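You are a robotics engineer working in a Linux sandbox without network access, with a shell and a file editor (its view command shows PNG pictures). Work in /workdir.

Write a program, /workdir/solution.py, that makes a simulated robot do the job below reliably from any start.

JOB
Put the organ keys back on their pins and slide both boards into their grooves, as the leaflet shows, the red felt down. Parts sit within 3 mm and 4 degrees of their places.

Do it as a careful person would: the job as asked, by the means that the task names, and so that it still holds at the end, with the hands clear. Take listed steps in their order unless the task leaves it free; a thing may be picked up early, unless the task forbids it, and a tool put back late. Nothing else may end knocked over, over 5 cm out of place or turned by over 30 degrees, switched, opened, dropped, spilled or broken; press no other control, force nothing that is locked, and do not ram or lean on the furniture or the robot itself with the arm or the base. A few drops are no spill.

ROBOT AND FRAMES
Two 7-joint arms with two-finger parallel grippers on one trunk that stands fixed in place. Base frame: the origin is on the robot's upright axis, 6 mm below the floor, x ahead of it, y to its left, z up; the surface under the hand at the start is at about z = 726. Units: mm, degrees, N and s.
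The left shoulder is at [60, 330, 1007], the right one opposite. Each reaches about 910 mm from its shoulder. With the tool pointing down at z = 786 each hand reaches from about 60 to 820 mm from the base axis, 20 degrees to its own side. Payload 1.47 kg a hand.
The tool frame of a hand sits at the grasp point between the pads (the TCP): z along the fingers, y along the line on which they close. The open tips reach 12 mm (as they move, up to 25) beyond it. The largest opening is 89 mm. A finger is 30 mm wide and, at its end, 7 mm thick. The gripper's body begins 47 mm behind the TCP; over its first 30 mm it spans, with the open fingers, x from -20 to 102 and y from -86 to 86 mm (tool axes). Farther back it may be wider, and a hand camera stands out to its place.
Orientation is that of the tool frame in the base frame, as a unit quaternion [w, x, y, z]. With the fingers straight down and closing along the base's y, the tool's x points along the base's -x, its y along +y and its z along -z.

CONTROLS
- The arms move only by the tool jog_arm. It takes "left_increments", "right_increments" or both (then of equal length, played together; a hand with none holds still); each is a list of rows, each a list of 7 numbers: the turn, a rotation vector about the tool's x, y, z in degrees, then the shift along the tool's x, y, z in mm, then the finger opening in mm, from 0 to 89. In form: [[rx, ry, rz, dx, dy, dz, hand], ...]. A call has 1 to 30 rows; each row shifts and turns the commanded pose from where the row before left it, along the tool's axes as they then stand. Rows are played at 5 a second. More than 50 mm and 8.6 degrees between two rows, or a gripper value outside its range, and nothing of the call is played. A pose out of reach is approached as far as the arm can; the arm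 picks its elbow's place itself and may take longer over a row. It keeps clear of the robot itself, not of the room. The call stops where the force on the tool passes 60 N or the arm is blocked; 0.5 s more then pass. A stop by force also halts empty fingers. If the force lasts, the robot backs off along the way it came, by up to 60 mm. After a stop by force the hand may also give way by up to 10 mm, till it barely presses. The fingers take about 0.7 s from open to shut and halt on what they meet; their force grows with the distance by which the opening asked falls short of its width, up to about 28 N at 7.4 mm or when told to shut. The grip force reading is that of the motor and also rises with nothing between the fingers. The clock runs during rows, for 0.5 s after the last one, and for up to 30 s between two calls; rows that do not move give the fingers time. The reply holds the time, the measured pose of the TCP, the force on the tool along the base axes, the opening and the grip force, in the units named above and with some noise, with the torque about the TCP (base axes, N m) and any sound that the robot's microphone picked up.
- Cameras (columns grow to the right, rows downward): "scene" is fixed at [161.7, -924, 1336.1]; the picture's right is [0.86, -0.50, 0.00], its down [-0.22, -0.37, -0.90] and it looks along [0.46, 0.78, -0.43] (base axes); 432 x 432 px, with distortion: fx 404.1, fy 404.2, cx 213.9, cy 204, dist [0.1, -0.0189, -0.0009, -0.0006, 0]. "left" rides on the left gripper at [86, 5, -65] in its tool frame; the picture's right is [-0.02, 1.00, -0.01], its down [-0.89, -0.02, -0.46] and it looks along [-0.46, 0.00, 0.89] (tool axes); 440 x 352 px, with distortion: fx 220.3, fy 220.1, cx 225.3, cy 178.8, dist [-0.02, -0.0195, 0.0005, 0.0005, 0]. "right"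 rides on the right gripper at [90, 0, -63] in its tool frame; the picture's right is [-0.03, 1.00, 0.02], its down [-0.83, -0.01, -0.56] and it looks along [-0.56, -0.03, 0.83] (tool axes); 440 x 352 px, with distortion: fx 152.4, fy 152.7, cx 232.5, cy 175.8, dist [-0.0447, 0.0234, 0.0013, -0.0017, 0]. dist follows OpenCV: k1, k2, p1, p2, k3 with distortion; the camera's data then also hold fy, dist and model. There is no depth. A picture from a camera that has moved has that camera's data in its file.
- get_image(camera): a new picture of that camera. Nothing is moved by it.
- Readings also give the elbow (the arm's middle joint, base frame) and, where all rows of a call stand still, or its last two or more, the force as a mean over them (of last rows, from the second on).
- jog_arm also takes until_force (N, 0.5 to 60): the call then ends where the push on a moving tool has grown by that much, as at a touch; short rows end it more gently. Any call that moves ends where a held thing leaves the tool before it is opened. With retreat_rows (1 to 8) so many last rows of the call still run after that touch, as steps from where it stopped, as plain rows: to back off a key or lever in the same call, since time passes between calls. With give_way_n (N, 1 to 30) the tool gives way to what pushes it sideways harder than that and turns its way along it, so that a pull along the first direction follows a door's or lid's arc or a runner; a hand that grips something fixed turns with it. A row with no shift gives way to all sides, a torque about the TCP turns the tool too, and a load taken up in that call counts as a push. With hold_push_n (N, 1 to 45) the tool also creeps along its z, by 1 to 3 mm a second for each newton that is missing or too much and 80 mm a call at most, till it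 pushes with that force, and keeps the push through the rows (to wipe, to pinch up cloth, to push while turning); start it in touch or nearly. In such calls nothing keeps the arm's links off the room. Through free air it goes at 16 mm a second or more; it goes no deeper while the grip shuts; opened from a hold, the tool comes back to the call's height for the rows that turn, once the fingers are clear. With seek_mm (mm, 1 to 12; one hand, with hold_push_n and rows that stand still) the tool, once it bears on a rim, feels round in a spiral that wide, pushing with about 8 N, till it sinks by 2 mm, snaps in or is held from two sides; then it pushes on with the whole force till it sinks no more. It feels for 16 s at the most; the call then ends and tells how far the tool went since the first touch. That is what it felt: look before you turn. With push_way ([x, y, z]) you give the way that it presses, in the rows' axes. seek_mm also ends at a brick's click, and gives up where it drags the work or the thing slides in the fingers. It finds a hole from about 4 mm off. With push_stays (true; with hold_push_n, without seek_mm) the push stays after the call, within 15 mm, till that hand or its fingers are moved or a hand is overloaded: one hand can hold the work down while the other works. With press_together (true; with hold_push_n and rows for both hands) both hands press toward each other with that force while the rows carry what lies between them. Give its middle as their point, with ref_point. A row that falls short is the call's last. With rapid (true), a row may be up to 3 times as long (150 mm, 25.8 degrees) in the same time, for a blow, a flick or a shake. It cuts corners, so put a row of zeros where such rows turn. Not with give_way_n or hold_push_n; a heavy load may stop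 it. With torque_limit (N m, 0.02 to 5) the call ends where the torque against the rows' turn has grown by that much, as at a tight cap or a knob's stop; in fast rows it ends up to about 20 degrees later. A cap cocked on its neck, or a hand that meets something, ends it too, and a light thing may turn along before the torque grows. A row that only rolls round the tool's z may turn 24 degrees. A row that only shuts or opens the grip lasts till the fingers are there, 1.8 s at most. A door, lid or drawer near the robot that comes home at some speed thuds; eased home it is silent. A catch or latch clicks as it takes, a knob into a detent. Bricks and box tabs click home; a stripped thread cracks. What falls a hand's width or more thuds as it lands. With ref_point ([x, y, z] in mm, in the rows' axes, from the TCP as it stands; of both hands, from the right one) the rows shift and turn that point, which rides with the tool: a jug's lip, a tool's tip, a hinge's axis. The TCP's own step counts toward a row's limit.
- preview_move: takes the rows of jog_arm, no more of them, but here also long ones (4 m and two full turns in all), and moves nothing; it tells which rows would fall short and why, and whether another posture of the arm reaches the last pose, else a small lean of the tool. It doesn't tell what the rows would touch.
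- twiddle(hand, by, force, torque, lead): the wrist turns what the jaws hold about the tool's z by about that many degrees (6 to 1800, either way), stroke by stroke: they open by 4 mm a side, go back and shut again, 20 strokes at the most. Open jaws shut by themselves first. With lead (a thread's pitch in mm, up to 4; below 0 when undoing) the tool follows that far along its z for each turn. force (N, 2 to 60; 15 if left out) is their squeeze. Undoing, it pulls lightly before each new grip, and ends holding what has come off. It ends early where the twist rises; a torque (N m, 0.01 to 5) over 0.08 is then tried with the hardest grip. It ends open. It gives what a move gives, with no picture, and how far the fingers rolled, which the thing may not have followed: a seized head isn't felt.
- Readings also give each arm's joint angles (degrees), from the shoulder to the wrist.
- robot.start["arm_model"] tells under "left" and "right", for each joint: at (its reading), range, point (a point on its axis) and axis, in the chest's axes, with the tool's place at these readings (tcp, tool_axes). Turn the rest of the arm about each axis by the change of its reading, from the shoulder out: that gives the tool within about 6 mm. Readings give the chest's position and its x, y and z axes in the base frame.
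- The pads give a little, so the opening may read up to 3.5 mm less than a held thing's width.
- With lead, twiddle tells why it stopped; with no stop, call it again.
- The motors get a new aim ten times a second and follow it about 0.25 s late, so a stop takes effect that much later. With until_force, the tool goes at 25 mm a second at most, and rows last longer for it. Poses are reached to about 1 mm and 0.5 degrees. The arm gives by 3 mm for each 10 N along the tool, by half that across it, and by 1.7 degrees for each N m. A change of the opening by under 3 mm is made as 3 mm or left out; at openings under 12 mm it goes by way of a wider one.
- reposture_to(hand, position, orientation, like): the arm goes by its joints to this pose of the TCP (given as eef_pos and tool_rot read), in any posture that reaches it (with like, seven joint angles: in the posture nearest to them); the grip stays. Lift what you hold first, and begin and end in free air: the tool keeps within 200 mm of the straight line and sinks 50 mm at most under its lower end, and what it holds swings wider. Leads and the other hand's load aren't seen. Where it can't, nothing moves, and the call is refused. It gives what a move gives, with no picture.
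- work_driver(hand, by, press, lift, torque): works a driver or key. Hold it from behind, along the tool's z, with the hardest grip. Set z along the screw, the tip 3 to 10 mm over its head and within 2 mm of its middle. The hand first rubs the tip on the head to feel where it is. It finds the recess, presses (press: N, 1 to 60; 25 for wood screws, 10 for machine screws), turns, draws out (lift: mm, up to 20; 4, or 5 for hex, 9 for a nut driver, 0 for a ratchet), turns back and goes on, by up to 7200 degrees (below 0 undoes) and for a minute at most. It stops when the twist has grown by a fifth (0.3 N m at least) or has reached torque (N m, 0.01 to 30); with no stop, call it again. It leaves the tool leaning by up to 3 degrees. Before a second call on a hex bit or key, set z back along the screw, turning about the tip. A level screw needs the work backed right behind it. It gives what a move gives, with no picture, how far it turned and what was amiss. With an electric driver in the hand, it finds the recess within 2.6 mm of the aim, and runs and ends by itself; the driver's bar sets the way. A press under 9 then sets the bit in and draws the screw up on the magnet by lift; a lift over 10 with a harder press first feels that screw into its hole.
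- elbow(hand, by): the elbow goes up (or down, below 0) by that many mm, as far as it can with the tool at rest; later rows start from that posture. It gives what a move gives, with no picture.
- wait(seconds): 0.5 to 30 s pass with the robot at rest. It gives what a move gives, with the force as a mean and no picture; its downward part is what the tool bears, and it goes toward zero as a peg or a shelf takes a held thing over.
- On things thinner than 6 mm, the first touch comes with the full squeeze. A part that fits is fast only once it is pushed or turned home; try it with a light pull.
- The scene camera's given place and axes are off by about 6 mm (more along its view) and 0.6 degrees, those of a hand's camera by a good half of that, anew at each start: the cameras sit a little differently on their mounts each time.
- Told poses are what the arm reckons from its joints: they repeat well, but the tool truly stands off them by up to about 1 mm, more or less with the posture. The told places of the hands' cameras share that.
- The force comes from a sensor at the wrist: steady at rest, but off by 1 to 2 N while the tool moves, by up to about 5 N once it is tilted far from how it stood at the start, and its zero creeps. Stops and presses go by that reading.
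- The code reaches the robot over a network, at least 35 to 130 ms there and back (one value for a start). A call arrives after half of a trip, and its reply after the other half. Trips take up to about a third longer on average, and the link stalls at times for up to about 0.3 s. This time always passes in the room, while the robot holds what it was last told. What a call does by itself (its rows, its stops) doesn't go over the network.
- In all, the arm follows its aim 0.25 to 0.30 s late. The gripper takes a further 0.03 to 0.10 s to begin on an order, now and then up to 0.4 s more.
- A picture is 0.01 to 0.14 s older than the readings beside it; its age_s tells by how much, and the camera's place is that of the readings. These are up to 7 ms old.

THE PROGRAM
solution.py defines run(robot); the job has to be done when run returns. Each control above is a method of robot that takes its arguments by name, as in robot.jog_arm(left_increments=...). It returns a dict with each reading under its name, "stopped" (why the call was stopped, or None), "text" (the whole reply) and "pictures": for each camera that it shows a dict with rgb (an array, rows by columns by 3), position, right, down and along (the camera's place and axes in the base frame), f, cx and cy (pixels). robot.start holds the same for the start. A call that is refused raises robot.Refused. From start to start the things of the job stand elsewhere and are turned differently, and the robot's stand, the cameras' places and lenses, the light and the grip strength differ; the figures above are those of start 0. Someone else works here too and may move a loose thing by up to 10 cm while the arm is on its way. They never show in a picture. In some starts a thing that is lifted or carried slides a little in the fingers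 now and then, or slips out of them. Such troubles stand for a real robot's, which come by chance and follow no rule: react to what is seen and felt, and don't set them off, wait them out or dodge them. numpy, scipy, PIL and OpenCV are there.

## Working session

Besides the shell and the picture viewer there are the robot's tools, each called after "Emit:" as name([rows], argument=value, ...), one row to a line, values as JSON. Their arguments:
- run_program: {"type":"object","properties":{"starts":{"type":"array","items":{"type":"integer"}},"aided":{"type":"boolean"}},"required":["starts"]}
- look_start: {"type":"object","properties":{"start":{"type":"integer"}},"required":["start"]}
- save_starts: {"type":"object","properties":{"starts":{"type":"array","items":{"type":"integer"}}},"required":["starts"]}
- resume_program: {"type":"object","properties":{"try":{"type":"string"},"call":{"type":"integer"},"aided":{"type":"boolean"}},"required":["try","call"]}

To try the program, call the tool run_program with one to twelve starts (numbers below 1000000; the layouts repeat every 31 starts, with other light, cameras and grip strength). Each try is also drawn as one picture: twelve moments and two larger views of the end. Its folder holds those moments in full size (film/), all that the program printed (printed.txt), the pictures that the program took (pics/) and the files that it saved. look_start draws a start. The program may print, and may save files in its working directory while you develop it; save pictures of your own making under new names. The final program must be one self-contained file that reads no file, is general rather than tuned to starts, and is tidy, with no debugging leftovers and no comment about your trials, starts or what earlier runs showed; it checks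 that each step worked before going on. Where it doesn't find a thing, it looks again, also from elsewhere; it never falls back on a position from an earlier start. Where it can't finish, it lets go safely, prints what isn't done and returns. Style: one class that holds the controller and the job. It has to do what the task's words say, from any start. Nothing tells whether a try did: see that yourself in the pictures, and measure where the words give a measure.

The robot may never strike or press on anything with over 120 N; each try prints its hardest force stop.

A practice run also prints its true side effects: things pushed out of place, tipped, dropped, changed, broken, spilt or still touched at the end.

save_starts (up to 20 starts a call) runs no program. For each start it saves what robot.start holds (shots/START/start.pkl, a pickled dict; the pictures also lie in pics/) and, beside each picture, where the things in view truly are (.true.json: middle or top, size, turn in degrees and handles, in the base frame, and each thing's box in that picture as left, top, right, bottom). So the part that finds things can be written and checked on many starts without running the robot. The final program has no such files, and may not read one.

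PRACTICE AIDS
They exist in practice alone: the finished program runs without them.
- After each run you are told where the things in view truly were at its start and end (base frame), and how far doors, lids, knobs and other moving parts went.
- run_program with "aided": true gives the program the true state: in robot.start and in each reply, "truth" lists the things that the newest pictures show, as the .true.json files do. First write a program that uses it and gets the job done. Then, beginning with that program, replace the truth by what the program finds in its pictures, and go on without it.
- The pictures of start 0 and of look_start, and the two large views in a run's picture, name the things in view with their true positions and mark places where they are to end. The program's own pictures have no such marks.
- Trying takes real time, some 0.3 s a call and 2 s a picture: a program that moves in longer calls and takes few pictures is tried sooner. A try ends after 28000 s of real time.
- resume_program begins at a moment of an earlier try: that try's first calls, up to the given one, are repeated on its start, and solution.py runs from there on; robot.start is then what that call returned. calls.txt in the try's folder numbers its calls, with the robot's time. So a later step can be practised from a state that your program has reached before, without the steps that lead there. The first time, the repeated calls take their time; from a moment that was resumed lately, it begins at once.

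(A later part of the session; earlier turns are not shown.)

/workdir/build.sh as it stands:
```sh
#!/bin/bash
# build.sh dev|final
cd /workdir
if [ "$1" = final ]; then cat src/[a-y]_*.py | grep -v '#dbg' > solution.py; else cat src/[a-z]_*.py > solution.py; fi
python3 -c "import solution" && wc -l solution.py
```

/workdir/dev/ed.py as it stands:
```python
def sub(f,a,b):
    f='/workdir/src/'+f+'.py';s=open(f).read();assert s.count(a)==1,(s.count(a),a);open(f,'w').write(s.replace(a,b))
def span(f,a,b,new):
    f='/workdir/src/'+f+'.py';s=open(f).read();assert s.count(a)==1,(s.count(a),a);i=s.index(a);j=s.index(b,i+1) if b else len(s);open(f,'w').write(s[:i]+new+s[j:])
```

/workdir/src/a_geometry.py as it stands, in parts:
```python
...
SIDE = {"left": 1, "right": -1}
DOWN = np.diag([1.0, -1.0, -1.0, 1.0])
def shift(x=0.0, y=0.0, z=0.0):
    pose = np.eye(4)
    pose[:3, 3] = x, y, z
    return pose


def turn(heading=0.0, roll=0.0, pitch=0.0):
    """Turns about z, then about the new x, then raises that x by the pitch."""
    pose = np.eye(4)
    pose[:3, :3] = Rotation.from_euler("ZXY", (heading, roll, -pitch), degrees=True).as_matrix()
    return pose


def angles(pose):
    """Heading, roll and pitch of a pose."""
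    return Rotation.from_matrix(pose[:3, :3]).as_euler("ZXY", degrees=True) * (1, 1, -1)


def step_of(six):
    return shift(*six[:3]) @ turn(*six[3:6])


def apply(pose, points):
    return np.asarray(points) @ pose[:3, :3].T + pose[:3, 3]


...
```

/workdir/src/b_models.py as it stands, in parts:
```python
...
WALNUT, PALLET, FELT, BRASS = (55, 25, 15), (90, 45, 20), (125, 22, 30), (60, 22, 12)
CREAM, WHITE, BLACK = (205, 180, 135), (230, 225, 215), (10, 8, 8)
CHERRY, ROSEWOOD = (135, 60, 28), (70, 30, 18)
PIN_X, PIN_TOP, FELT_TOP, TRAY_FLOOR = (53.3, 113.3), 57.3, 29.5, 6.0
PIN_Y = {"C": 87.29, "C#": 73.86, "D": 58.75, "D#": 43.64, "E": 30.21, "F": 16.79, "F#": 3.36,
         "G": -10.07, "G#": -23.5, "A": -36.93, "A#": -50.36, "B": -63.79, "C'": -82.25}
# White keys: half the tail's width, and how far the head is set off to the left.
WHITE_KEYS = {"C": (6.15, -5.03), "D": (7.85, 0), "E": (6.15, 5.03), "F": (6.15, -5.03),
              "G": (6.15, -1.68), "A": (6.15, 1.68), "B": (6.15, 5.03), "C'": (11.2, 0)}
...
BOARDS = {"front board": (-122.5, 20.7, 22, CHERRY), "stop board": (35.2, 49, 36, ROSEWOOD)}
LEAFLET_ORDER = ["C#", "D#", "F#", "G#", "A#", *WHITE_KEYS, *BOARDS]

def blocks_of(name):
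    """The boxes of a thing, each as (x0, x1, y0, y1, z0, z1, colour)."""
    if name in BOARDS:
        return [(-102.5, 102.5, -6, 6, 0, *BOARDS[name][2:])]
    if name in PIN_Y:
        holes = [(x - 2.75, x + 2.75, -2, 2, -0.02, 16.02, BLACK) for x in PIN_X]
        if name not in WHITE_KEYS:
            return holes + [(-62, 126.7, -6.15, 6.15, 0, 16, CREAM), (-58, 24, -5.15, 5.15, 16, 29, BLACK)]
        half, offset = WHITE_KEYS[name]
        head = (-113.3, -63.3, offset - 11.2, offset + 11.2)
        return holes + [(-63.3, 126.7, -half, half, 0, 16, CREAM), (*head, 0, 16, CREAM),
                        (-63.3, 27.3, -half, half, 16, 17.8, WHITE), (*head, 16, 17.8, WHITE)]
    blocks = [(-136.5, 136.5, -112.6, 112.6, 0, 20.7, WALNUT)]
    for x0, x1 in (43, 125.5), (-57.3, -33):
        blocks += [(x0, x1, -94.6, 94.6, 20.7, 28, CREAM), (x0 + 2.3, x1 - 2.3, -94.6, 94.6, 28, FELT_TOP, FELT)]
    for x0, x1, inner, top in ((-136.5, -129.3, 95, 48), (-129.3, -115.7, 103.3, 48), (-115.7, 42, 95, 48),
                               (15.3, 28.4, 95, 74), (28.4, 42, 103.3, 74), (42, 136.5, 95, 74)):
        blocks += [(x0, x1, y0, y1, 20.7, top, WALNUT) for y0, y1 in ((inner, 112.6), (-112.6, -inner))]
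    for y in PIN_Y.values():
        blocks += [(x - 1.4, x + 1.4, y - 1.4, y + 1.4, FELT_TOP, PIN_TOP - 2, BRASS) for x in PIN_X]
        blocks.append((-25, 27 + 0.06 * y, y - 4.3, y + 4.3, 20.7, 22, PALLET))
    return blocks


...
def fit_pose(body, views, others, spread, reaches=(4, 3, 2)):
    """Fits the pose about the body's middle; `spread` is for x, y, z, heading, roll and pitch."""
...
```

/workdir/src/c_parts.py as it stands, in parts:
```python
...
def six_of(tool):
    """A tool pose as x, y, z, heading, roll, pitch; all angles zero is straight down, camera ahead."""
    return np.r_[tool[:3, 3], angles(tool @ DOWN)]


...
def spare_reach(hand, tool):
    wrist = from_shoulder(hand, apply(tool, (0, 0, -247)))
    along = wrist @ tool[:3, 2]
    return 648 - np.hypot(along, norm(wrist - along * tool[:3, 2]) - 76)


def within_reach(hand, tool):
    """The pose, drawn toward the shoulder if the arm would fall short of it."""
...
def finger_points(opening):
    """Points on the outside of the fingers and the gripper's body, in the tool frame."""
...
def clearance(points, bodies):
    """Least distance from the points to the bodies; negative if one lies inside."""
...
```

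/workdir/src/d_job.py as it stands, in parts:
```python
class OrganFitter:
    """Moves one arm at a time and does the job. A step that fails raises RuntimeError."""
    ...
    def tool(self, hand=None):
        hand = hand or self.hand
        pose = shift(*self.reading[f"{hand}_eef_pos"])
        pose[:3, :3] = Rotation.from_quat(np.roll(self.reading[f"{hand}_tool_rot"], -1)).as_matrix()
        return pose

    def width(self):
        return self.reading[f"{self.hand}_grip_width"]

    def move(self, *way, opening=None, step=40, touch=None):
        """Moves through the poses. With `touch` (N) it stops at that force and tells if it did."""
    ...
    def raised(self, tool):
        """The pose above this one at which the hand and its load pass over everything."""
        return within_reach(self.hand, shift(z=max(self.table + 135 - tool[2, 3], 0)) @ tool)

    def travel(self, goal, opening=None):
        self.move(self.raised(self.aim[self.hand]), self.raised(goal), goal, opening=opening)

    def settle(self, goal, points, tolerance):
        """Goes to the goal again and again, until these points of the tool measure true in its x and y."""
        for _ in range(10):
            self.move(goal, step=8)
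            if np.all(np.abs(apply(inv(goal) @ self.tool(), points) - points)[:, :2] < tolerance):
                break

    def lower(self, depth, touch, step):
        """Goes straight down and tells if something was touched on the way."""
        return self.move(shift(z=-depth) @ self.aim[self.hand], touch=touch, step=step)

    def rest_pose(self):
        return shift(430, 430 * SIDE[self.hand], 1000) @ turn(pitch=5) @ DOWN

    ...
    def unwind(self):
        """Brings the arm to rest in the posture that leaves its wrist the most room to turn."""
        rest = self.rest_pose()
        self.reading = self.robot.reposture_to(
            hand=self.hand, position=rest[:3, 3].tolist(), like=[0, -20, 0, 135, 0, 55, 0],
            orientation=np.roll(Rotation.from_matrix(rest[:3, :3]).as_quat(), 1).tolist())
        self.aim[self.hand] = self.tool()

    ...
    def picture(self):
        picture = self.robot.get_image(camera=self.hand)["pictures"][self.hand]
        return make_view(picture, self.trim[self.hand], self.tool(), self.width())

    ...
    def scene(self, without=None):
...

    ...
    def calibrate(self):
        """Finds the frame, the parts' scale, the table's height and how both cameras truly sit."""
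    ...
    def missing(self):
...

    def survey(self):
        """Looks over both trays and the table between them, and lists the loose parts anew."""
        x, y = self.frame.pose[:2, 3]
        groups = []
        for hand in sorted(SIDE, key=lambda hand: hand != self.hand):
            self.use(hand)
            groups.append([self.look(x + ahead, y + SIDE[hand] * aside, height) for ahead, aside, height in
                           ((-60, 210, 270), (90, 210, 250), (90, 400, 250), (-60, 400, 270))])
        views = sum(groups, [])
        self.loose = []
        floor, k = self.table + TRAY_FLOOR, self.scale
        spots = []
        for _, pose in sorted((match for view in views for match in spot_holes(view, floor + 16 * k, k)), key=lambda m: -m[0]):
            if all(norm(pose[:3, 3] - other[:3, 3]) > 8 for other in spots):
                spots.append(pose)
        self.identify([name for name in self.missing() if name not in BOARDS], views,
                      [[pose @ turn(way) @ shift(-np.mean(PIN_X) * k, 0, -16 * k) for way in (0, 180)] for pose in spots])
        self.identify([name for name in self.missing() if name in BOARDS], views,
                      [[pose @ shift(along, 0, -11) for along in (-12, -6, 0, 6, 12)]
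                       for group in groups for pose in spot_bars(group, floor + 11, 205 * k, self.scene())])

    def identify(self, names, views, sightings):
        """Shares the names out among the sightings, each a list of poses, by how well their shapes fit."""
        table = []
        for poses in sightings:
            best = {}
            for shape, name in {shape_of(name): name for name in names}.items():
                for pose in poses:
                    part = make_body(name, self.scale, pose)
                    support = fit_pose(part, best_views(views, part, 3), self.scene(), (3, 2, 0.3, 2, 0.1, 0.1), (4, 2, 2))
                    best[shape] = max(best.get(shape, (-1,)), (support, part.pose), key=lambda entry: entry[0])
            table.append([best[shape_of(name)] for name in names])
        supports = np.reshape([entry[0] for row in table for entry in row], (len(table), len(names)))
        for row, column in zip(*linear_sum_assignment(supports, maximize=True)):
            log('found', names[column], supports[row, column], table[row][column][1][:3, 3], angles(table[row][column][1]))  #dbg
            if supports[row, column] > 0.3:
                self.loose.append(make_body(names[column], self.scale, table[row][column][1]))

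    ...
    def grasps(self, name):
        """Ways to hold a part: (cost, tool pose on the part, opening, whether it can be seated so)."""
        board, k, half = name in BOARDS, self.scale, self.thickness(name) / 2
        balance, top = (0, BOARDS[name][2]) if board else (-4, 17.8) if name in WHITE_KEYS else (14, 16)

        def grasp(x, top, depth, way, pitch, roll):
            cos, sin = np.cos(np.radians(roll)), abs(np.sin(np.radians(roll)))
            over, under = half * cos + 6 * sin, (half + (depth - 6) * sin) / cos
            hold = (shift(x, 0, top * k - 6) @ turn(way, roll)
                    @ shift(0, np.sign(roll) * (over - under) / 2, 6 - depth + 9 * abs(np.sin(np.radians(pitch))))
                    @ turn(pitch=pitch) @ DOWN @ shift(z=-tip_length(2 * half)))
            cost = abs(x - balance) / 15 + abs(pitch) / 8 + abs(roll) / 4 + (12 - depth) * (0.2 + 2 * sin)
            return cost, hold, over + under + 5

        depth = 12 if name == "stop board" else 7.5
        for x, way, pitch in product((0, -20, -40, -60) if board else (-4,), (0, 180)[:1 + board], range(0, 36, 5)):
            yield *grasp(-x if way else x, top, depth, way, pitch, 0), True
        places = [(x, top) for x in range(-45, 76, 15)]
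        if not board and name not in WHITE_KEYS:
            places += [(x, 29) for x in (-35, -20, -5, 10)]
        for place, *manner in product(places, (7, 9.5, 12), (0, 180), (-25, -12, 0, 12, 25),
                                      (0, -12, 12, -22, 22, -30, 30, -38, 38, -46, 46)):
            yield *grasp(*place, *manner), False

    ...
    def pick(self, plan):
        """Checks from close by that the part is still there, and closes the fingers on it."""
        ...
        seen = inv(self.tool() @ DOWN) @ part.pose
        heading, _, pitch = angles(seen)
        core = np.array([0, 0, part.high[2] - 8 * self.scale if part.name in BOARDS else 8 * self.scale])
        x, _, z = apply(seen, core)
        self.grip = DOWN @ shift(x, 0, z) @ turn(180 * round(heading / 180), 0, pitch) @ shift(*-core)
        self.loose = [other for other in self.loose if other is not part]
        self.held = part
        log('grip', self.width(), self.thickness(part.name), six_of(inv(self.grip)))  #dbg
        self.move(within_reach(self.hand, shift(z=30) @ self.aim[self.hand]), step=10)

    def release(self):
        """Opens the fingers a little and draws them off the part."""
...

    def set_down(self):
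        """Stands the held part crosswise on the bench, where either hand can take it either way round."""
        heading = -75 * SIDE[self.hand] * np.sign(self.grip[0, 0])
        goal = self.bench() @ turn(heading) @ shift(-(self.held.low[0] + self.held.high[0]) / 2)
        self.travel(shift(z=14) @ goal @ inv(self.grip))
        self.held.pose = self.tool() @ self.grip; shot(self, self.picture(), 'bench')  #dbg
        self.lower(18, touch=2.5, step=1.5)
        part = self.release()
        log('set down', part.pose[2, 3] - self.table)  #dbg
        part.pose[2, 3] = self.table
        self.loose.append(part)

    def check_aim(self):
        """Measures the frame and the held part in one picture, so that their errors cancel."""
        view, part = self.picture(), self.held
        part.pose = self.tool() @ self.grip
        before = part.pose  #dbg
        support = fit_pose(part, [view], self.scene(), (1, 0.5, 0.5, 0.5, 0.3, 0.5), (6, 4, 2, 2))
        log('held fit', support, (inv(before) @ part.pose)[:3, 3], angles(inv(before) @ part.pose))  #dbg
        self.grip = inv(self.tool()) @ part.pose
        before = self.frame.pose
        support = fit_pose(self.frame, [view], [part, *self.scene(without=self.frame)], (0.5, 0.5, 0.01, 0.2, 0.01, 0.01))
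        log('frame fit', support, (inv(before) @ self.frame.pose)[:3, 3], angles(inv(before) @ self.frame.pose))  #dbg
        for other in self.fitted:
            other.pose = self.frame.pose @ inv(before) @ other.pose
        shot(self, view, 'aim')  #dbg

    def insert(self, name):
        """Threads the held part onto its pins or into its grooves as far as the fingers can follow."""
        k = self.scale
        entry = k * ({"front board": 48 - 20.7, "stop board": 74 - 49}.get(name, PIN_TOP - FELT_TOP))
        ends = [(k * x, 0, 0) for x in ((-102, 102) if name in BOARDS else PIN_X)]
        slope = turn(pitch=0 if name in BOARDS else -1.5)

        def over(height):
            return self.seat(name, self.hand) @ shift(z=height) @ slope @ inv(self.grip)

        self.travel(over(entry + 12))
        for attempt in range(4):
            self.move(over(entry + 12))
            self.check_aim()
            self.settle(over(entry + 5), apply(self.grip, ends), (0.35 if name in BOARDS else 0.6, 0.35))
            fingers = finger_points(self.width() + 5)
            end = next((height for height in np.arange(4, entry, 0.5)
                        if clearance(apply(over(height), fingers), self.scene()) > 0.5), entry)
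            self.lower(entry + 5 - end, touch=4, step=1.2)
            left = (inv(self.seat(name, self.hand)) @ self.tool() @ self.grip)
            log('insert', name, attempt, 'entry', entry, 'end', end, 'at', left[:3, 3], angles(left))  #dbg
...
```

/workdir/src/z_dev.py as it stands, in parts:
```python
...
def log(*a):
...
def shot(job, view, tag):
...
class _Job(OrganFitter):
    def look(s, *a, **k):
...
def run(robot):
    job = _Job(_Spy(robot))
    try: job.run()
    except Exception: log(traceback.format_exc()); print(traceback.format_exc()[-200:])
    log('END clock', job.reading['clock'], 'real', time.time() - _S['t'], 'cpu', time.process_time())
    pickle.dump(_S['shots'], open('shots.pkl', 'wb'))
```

```bash
cd /workdir && python3 - <<'E'
import sys; sys.path.insert(0,'dev')
from ed import *
span('b_models','    if name in BOARDS:\n        return [(-102.5','    for x0, x1, inner','''    if name == "front board":
        return [(-102.5, 102.5, -6, 6, 0, 22, CHERRY)]
    if name == "stop board":
        return [(-102.5, 102.5, -6, 6, 0, 36, ROSEWOOD)]
    if name in PIN_Y:
        holes = [(x - 2.75, x + 2.75, -1.9, 1.9, -0.02, 16.02, BLACK) for x in PIN_X]
        if name not in WHITE_KEYS:
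            return holes + [(-61.7, 127.2, -6.25, 6.25, 0, 16, CREAM), (-57.4, 24.4, -5, 5, 16, 29, BLACK)]
        half, offset = WHITE_KEYS[name]
        head = (-113.3, -63.1, offset - 11.2, offset + 11.2)
        return holes + [(-63.1, 127.1, -half, half, 0, 16, CREAM), (*head, 0, 16, CREAM),
                        (-63.1, 27.3, -half, half, 16, 17.5, WHITE), (*head, 16, 17.5, WHITE)]
    blocks = [(-136.7, 136.5, -112.8, 112.8, 0, 20.7, WALNUT)]
    for x0, x1, rim in (43, 124.8, 3), (-57.3, -33, 2.6):
        blocks += [(x0, x1, -94.8, 94.8, 20.7, 27.6, CREAM), (x0 + rim, x1 - rim, -94.8, 94.8, 27.6, FELT_TOP, FELT)]
''')
sub('b_models',"(x - 1.4, x + 1.4, y - 1.4, y + 1.4,","(x - 1.2, x + 1.2, y - 1.5, y + 1.5,")
sub('b_models',"(-25, 27 + 0.06 * y, y - 4.3, y + 4.3,","(-25, 27.2 + 0.06 * y, y - 4, y + 4,")
span('b_models','WHITE_KEYS = {','LEAFLET_ORDER','''WHITE_KEYS = {"C": (6.25, -4.95), "D": (7.9, 0), "E": (6.25, 4.95), "F": (6.25, -4.95),
              "G": (6.25, -1.68), "A": (6.25, 1.68), "B": (6.25, 4.95), "C'": (11.2, 0)}
# Boards: x of the groove, z of its floor and of its mouth, and the board's height.
BOARDS = {"front board": (-122.5, 20.7, 48, 22), "stop board": (35.2, 49, 74, 36)}
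''')
sub('d_job',"(0, BOARDS[name][2]) if board else (-4, 17.8) if name in WHITE_KEYS else (14, 16)","(0, BOARDS[name][3]) if board else (-9, 17.5) if name in WHITE_KEYS else (14, 16)")
sub('d_job',"if board else (-4,), (0, 180)","if board else (-9,), (0, 180)")
sub('d_job','''    def settle(''','''    def carry(self, goal):
        """Takes the held part to the goal gently, and no higher than it must to clear the things between."""
        start = self.aim[self.hand]
        outline = np.r_[apply(self.grip, self.held.points[::3]), finger_points(self.width())]
        for height in range(26, 120, 8):
            ends = [within_reach(self.hand, shift(z=max(self.table + height - apply(end, outline)[:, 2].min(), 0)) @ end)
                    for end in (start, goal)]
            if all(clearance(apply(step_of(six) @ DOWN, outline), self.scene()) > 11
                   for six in np.linspace(six_of(ends[0]), six_of(ends[1]), 30)):
                break
        self.move(*ends, goal, step=25)

    def settle(''')
sub('d_job',"self.travel(shift(z=14) @ goal @ inv(self.grip))","self.carry(shift(z=14) @ goal @ inv(self.grip))")
sub('d_job',"self.travel(over(entry + 12))","self.carry(over(entry + 12))")
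sub('d_job',"        self.move(within_reach(self.hand, shift(z=30) @ self.aim[self.hand]), step=10)\n","        self.move(within_reach(self.hand, shift(z=20) @ self.aim[self.hand]), step=10)\n")
span('d_job','    def check_aim(','        before = self.frame.pose\n','''    def check_aim(self):
        """Measures the held part and the frame in one picture, so that the camera's errors cancel."""
        view, part = self.picture(), self.held
        pads = self.tool() @ DOWN @ shift(z=-20)
        trials = []
        for along, pitch in product((0, -4, 4, -9, 9), (0, -4, 4)):
            slid = bool(along or pitch)
            part.pose = pads @ shift(along) @ turn(pitch=pitch) @ inv(pads) @ self.tool() @ self.grip
            spread = (3, 0.5, 1.5, 0.5, 0.3, 2) if slid else (1, 0.5, 0.4, 0.5, 0.3, 0.4)
            trials.append((fit_pose(part, [view], self.scene(), spread, (6, 4, 2, 2)) - 0.04 * slid, part.pose))
        support, part.pose = max(trials, key=lambda trial: trial[0])
        before = self.tool() @ self.grip  #dbg
        log('held fit', support, trials[0][0], (inv(before) @ part.pose)[:3, 3], angles(inv(before) @ part.pose))  #dbg
        self.grip = inv(self.tool()) @ part.pose
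''')
sub('d_job','''        entry = k * ({"front board": 48 - 20.7, "stop board": 74 - 49}.get(name, PIN_TOP - FELT_TOP))''','''        entry = k * (BOARDS[name][2] - BOARDS[name][1] if name in BOARDS else PIN_TOP - FELT_TOP)''')
sub('d_job','''        slope = turn(pitch=0 if name in BOARDS else -1.5)
''','''        # Keys go on tail first, and use the play of their holes to keep white heads clear of black keys.
        slope = np.eye(4) if name in BOARDS else shift(-0.4 if name in WHITE_KEYS else 0.4) @ turn(pitch=-1.5)
''')
span('d_job','''        part = self.release()
        part.name''',None,'''        part = self.release()
        part.name = name
        for _ in range(3):
            if self.measure_seating(part) < 2.5:
                self.fitted.append(part)
                return
            self.press(part)
        raise RuntimeError("it does not sit right")

    def measure_seating(self, part):
        """Looks at the part from aside, and tells how far its higher end stands above its seat."""
        seat, heading, side = self.seat(part.name, self.hand), angles(self.frame.pose)[0], SIDE[self.hand]
        if part.name in BOARDS:
            view = self.look(*apply(seat, (0, -70 * side, 0))[:2], 230, heading, 0)
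        else:
            view = self.look(*apply(seat, (30, 75 * (side if abs(PIN_Y[part.name]) < 45 else -np.sign(PIN_Y[part.name])), 0))[:2], 220, heading, -10)
        trials = []
        for height, pitch in [(0, 0), *product((4, 10, 16, 22), (-3, 0, 3))]:
            part.pose = seat @ shift(z=height) @ turn(pitch=pitch)
            trials.append((fit_pose(part, [view], self.scene(without=part), (0.5, 0.2, 1.5, 0.1, 0.5, 1), (3, 2)), part.pose))
        support, part.pose = max(trials, key=lambda trial: trial[0])
        rise = apply(inv(seat) @ part.pose, [(part.low[0], 0, 0), (part.high[0], 0, 0)])[:, 2]
        log('seating', part.name, support, np.array([t[0] for t in trials]), rise); self.held = part; shot(self, view, 'after'); self.held = None  #dbg
        return rise.max()

    def press(self, part):
        """Pushes a part that has stuck down with the shut fingers, a key between its pins."""
        seat, limit = self.seat(part.name, self.hand), 95 * self.scale - 15.5
        if part.name in BOARDS:
            spot = seat @ shift(z=part.high[2])
        else:
            y = PIN_Y[part.name] * self.scale
            spot = seat @ shift(82 * self.scale, np.clip(y, -limit, limit) - y, 16 * self.scale)
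        for pitch in range(15, 41, 5):
            goal = spot @ shift(-9) @ turn(pitch=pitch) @ DOWN @ shift(15, 0, -24)
            if spare_reach(self.hand, shift(z=35) @ goal) > 10:
                break
        self.travel(shift(z=35) @ goal, opening=0)
        self.settle(shift(z=35) @ goal, [(0, 0, 24)], 1)
        self.lower(38, touch=6, step=2)
        log('pressed', (self.tool()[2, 3] - goal[2, 3]))  #dbg

    def run(self):
        for self.hand in SIDE:
            self.unwind()
        self.calibrate()
        self.survey()
        setbacks = 0
        while self.missing() and setbacks < 4:
            name = self.missing()[0]
            try:
                plan = self.plan(name)
                self.pick(plan)
                self.insert(name) if plan.final else self.set_down()
            except RuntimeError as trouble:
                log('TROUBLE', name, trouble)  #dbg
                setbacks += 1
                self.held = None
                self.move(opening=self.width() + 5)
                self.move(self.raised(self.aim[self.hand]))
                self.survey()
        self.travel(self.rest_pose(), opening=89)


def run(robot):
    OrganFitter(robot).run()
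''')
sub('d_job',"((-60, 210, 270), (90, 210, 250), (90, 400, 250), (-60, 400, 270))])","((-220, 70, 250), (-60, 210, 270), (90, 210, 250), (90, 400, 250), (-60, 400, 270))])")
sub('d_job',"self.scene(), (3, 2, 0.3, 2, 0.1, 0.1), (4, 2, 2))","self.scene(), (3, 2, 2, 2, 0.1, 0.1), (4, 2, 2))")
E
./build.sh dev; sed -i 's/; print(traceback.format_exc()\[-200:\])/; print("EXC")/' src/z_dev.py;  ./build.sh dev
```

```text
895 solution.py
895 solution.py
```

Emit:
run_program(starts=[0,2,4])

```text
start 0: the program ran to its end; ended at 620 s after 350 calls; force stops 0; side effects: none; picture: runs/012_start0/film.png
truly, at the start (base frame, mm): key frame middle [617.0, -38.0, 763.0], turned -101.0 degrees; white organ key middle [686.0, 314.0, 741.0], turned 80.0 degrees; black organ key middle [629.0, -250.0, 747.0], turned 103.0 degrees; white organ key middle [670.0, 222.0, 741.0], turned 80.0 degrees; black organ key middle [620.0, -305.0, 747.0], turned 95.0 degrees; white organ key middle [640.0, -457.0, 741.0], turned 99.0 degrees; white organ key middle [669.0, 129.0, 741.0], turned 73.0 degrees; black organ key middle [633.0, -332.0, 747.0], turned 95.0 degrees; white organ key middle [697.0, 348.0, 741.0], turned 85.0 degrees; black organ key middle [821.0, 218.0, 747.0], turned -10.0 degrees; white organ key middle [661.0, 175.0, 741.0], turned 80.0 degrees; black organ key middle [655.0, -402.0, 747.0], turned 101.0 degrees; white organ key middle [681.0, 281.0, 741.0], turned -97.0 degrees; white organ key middle [635.0, -502.0, 741.0], turned 99.0 degrees; low front board middle [768.0, -383.0, 743.0], turned 102.0 degrees; felted stop board middle [628.0, -367.0, 750.0], turned -172.0 degrees
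truly, at the end (base frame, mm): key frame middle [617.0, -38.0, 763.0], turned -101.0 degrees; white organ key middle [640.0, 42.0, 777.0], turned -101.0 degrees; white organ key middle [670.0, 222.0, 741.0], turned 80.0 degrees; black organ key middle [650.0, -41.0, 770.0], turned -102.0 degrees; white organ key middle [640.0, -457.0, 741.0], turned 99.0 degrees; white organ key middle [641.0, 41.0, 795.0], turned -101.0 degrees; black organ key middle [644.0, -67.0, 770.0], turned -102.0 degrees; white organ key middle [697.0, 348.0, 741.0], turned 85.0 degrees; black organ key middle [640.0, -94.0, 770.0], turned -101.0 degrees; white organ key middle [661.0, 175.0, 741.0], turned 80.0 degrees; black organ key middle [658.0, -2.0, 770.0], turned -101.0 degrees; white organ key middle [681.0, 281.0, 741.0], turned -97.0 degrees; white organ key middle [635.0, -502.0, 741.0], turned 99.0 degrees; low front board middle [768.0, -383.0, 743.0], turned 102.0 degrees; felted stop board middle [628.0, -367.0, 750.0], turned -172.0 degrees; black key tray middle [646.0, -379.0, 733.0], turned -81.0 degrees
EXC

start 2: the program ran to its end; ended at 449 s after 244 calls; force stops 0; side effects: none; picture: runs/012_start2/film.png
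truly, at the start (base frame, mm): key frame middle [616.0, 8.0, 760.0], turned -84.0 degrees; white organ key middle [634.0, 378.0, 740.0], turned 100.0 degrees; black organ key middle [705.0, -175.0, 745.0], turned 114.0 degrees; white organ key middle [658.0, 263.0, 740.0], turned 109.0 degrees; black organ key middle [883.0, -255.0, 745.0], turned -162.0 degrees; white organ key middle [777.0, -370.0, 740.0], turned 119.0 degrees; white organ key middle [672.0, 183.0, 740.0], turned 101.0 degrees; black organ key middle [731.0, -208.0, 745.0], turned -67.0 degrees; white organ key middle [621.0, 426.0, 740.0], turned -84.0 degrees; black organ key middle [737.0, -282.0, 745.0], turned 110.0 degrees; white organ key middle [662.0, 229.0, 740.0], turned -72.0 degrees; black organ key middle [751.0, -347.0, 745.0], turned 119.0 degrees; white organ key middle [643.0, 329.0, 740.0], turned 100.0 degrees; white organ key middle [792.0, -405.0, 740.0], turned 114.0 degrees; low front board middle [787.0, 321.0, 742.0], turned 98.0 degrees; felted stop board middle [725.0, -244.0, 748.0], turned -153.0 degrees
truly, at the end (base frame, mm): key frame middle [616.0, 10.0, 760.0], turned -84.0 degrees; white organ key middle [614.0, 89.0, 763.0], turned -84.0 degrees; black organ key middle [646.0, 16.0, 767.0], turned -84.0 degrees; white organ key middle [658.0, 263.0, 740.0], turned 109.0 degrees; black organ key middle [651.0, -34.0, 767.0], turned -84.0 degrees; white organ key middle [777.0, -370.0, 740.0], turned 119.0 degrees; white organ key middle [672.0, 183.0, 740.0], turned 101.0 degrees; black organ key middle [640.0, 83.0, 767.0], turned -84.0 degrees; white organ key middle [621.0, 426.0, 740.0], turned -84.0 degrees; black organ key middle [648.0, -8.0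, 767.0], turned -85.0 degrees; white organ key middle [662.0, 229.0, 740.0], turned -72.0 degrees; black organ key middle [641.0, 55.0, 767.0], turned -84.0 degrees; white organ key middle [643.0, 329.0, 740.0], turned 100.0 degrees; white organ key middle [792.0, -405.0, 740.0], turned 114.0 degrees; felted stop board middle [725.0, -244.0, 748.0], turned -153.0 degrees; white key tray middle [678.0, 311.0, 732.0], turned -80.0 degrees
EXC

start 4: the program ran to its end; ended at 572 s after 303 calls; force stops 0; side effects: none; picture: runs/012_start4/film.png
truly, at the start (base frame, mm): key frame middle [677.0, 49.0, 759.0], turned -99.0 degrees; white organ key middle [758.0, 417.0, 738.0], turned 78.0 degrees; black organ key middle [673.0, -146.0, 743.0], turned 89.0 degrees; white organ key middle [748.0, 324.0, 738.0], turned 87.0 degrees; black organ key middle [673.0, -178.0, 743.0], turned 92.0 degrees; white organ key middle [670.0, -354.0, 738.0], turned 96.0 degrees; white organ key middle [707.0, 212.0, 738.0], turned 71.0 degrees; black organ key middle [662.0, -209.0, 743.0], turned 89.0 degrees; white organ key middle [772.0, 463.0, 738.0], turned 85.0 degrees; black organ key middle [666.0, -261.0, 743.0], turned -82.0 degrees; white organ key middle [740.0, 244.0, 738.0], turned 77.0 degrees; black organ key middle [665.0, -304.0, 743.0], turned 92.0 degrees; white organ key middle [767.0, 372.0, 738.0], turned -98.0 degrees; white organ key middle [665.0, -403.0, 738.0], turned 85.0 degrees; low front board middle [803.0, -252.0, 740.0], turned 93.0 degrees; felted stop board middle [915.0, 279.0, 746.0], turned 78.0 degrees
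truly, at the end (base frame, mm): key frame middle [595.0, 59.0, 759.0], turned -100.0 degrees; white organ key middle [758.0, 417.0, 738.0], turned 78.0 degrees; black organ key middle [622.0, 31.0, 766.0], turned -100.0 degrees; white organ key middle [748.0, 324.0, 738.0], turned 87.0 degrees; black organ key middle [619.0, 5.0, 766.0], turned -99.0 degrees; white organ key middle [670.0, -354.0, 738.0], turned 96.0 degrees; white organ key middle [707.0, 212.0, 738.0], turned 71.0 degrees; black organ key middle [627.0, 57.0, 766.0], turned -100.0 degrees; white organ key middle [772.0, 463.0, 738.0], turned 85.0 degrees; black organ key middle [638.0, 124.0, 766.0], turned -100.0 degrees; white organ key middle [740.0, 244.0, 738.0], turned 77.0 degrees; black organ key middle [633.0, 95.0, 766.0], turned -100.0 degrees; white organ key middle [767.0, 372.0, 738.0], turned -98.0 degrees; white organ key middle [665.0, -403.0, 738.0], turned 85.0 degrees; low front board middle [803.0, -252.0, 740.0], turned 93.0 degrees; felted stop board middle [915.0, 279.0, 746.0], turned 78.0 degrees
```

```bash
cd /workdir && ls && cat build.sh && cat L && wc -l src/*
```

```text
L
build.sh
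dev
pics
runs
shots
solution.py
src
start0
tmp
#!/bin/bash
# build.sh dev|final
cd /workdir
if [ "$1" = final ]; then cat src/[a-y]_*.py | grep -v '#dbg' > solution.py; else cat src/[a-z]_*.py > solution.py; fi
python3 -c "import solution" && wc -l solution.py
#!/bin/bash
# L start from to [all]
f=$(ls -d runs/*_start$1 | tail -1)/log.txt
awk -v a=$2 -v b=$3 '$1>=a && $1<=b' $f | grep -v ' shot ' | if [ -z "$4" ]; then grep -v ' mv '; else cat; fi | sed -e 's/ q \[[^]]*\]//' -e 's/ None$//' -e 's/stopped in row \([0-9]*\) ([a-z]* hand): the force on the tool changed.*/TOUCH/' -e 's/-0\. /0 /g' -e 's/\. / /g' | cut -c1-${W:-200}
   48 src/a_geometry.py
  251 src/b_models.py
  126 src/c_parts.py
  439 src/d_job.py
   31 src/z_dev.py
  895 total
```

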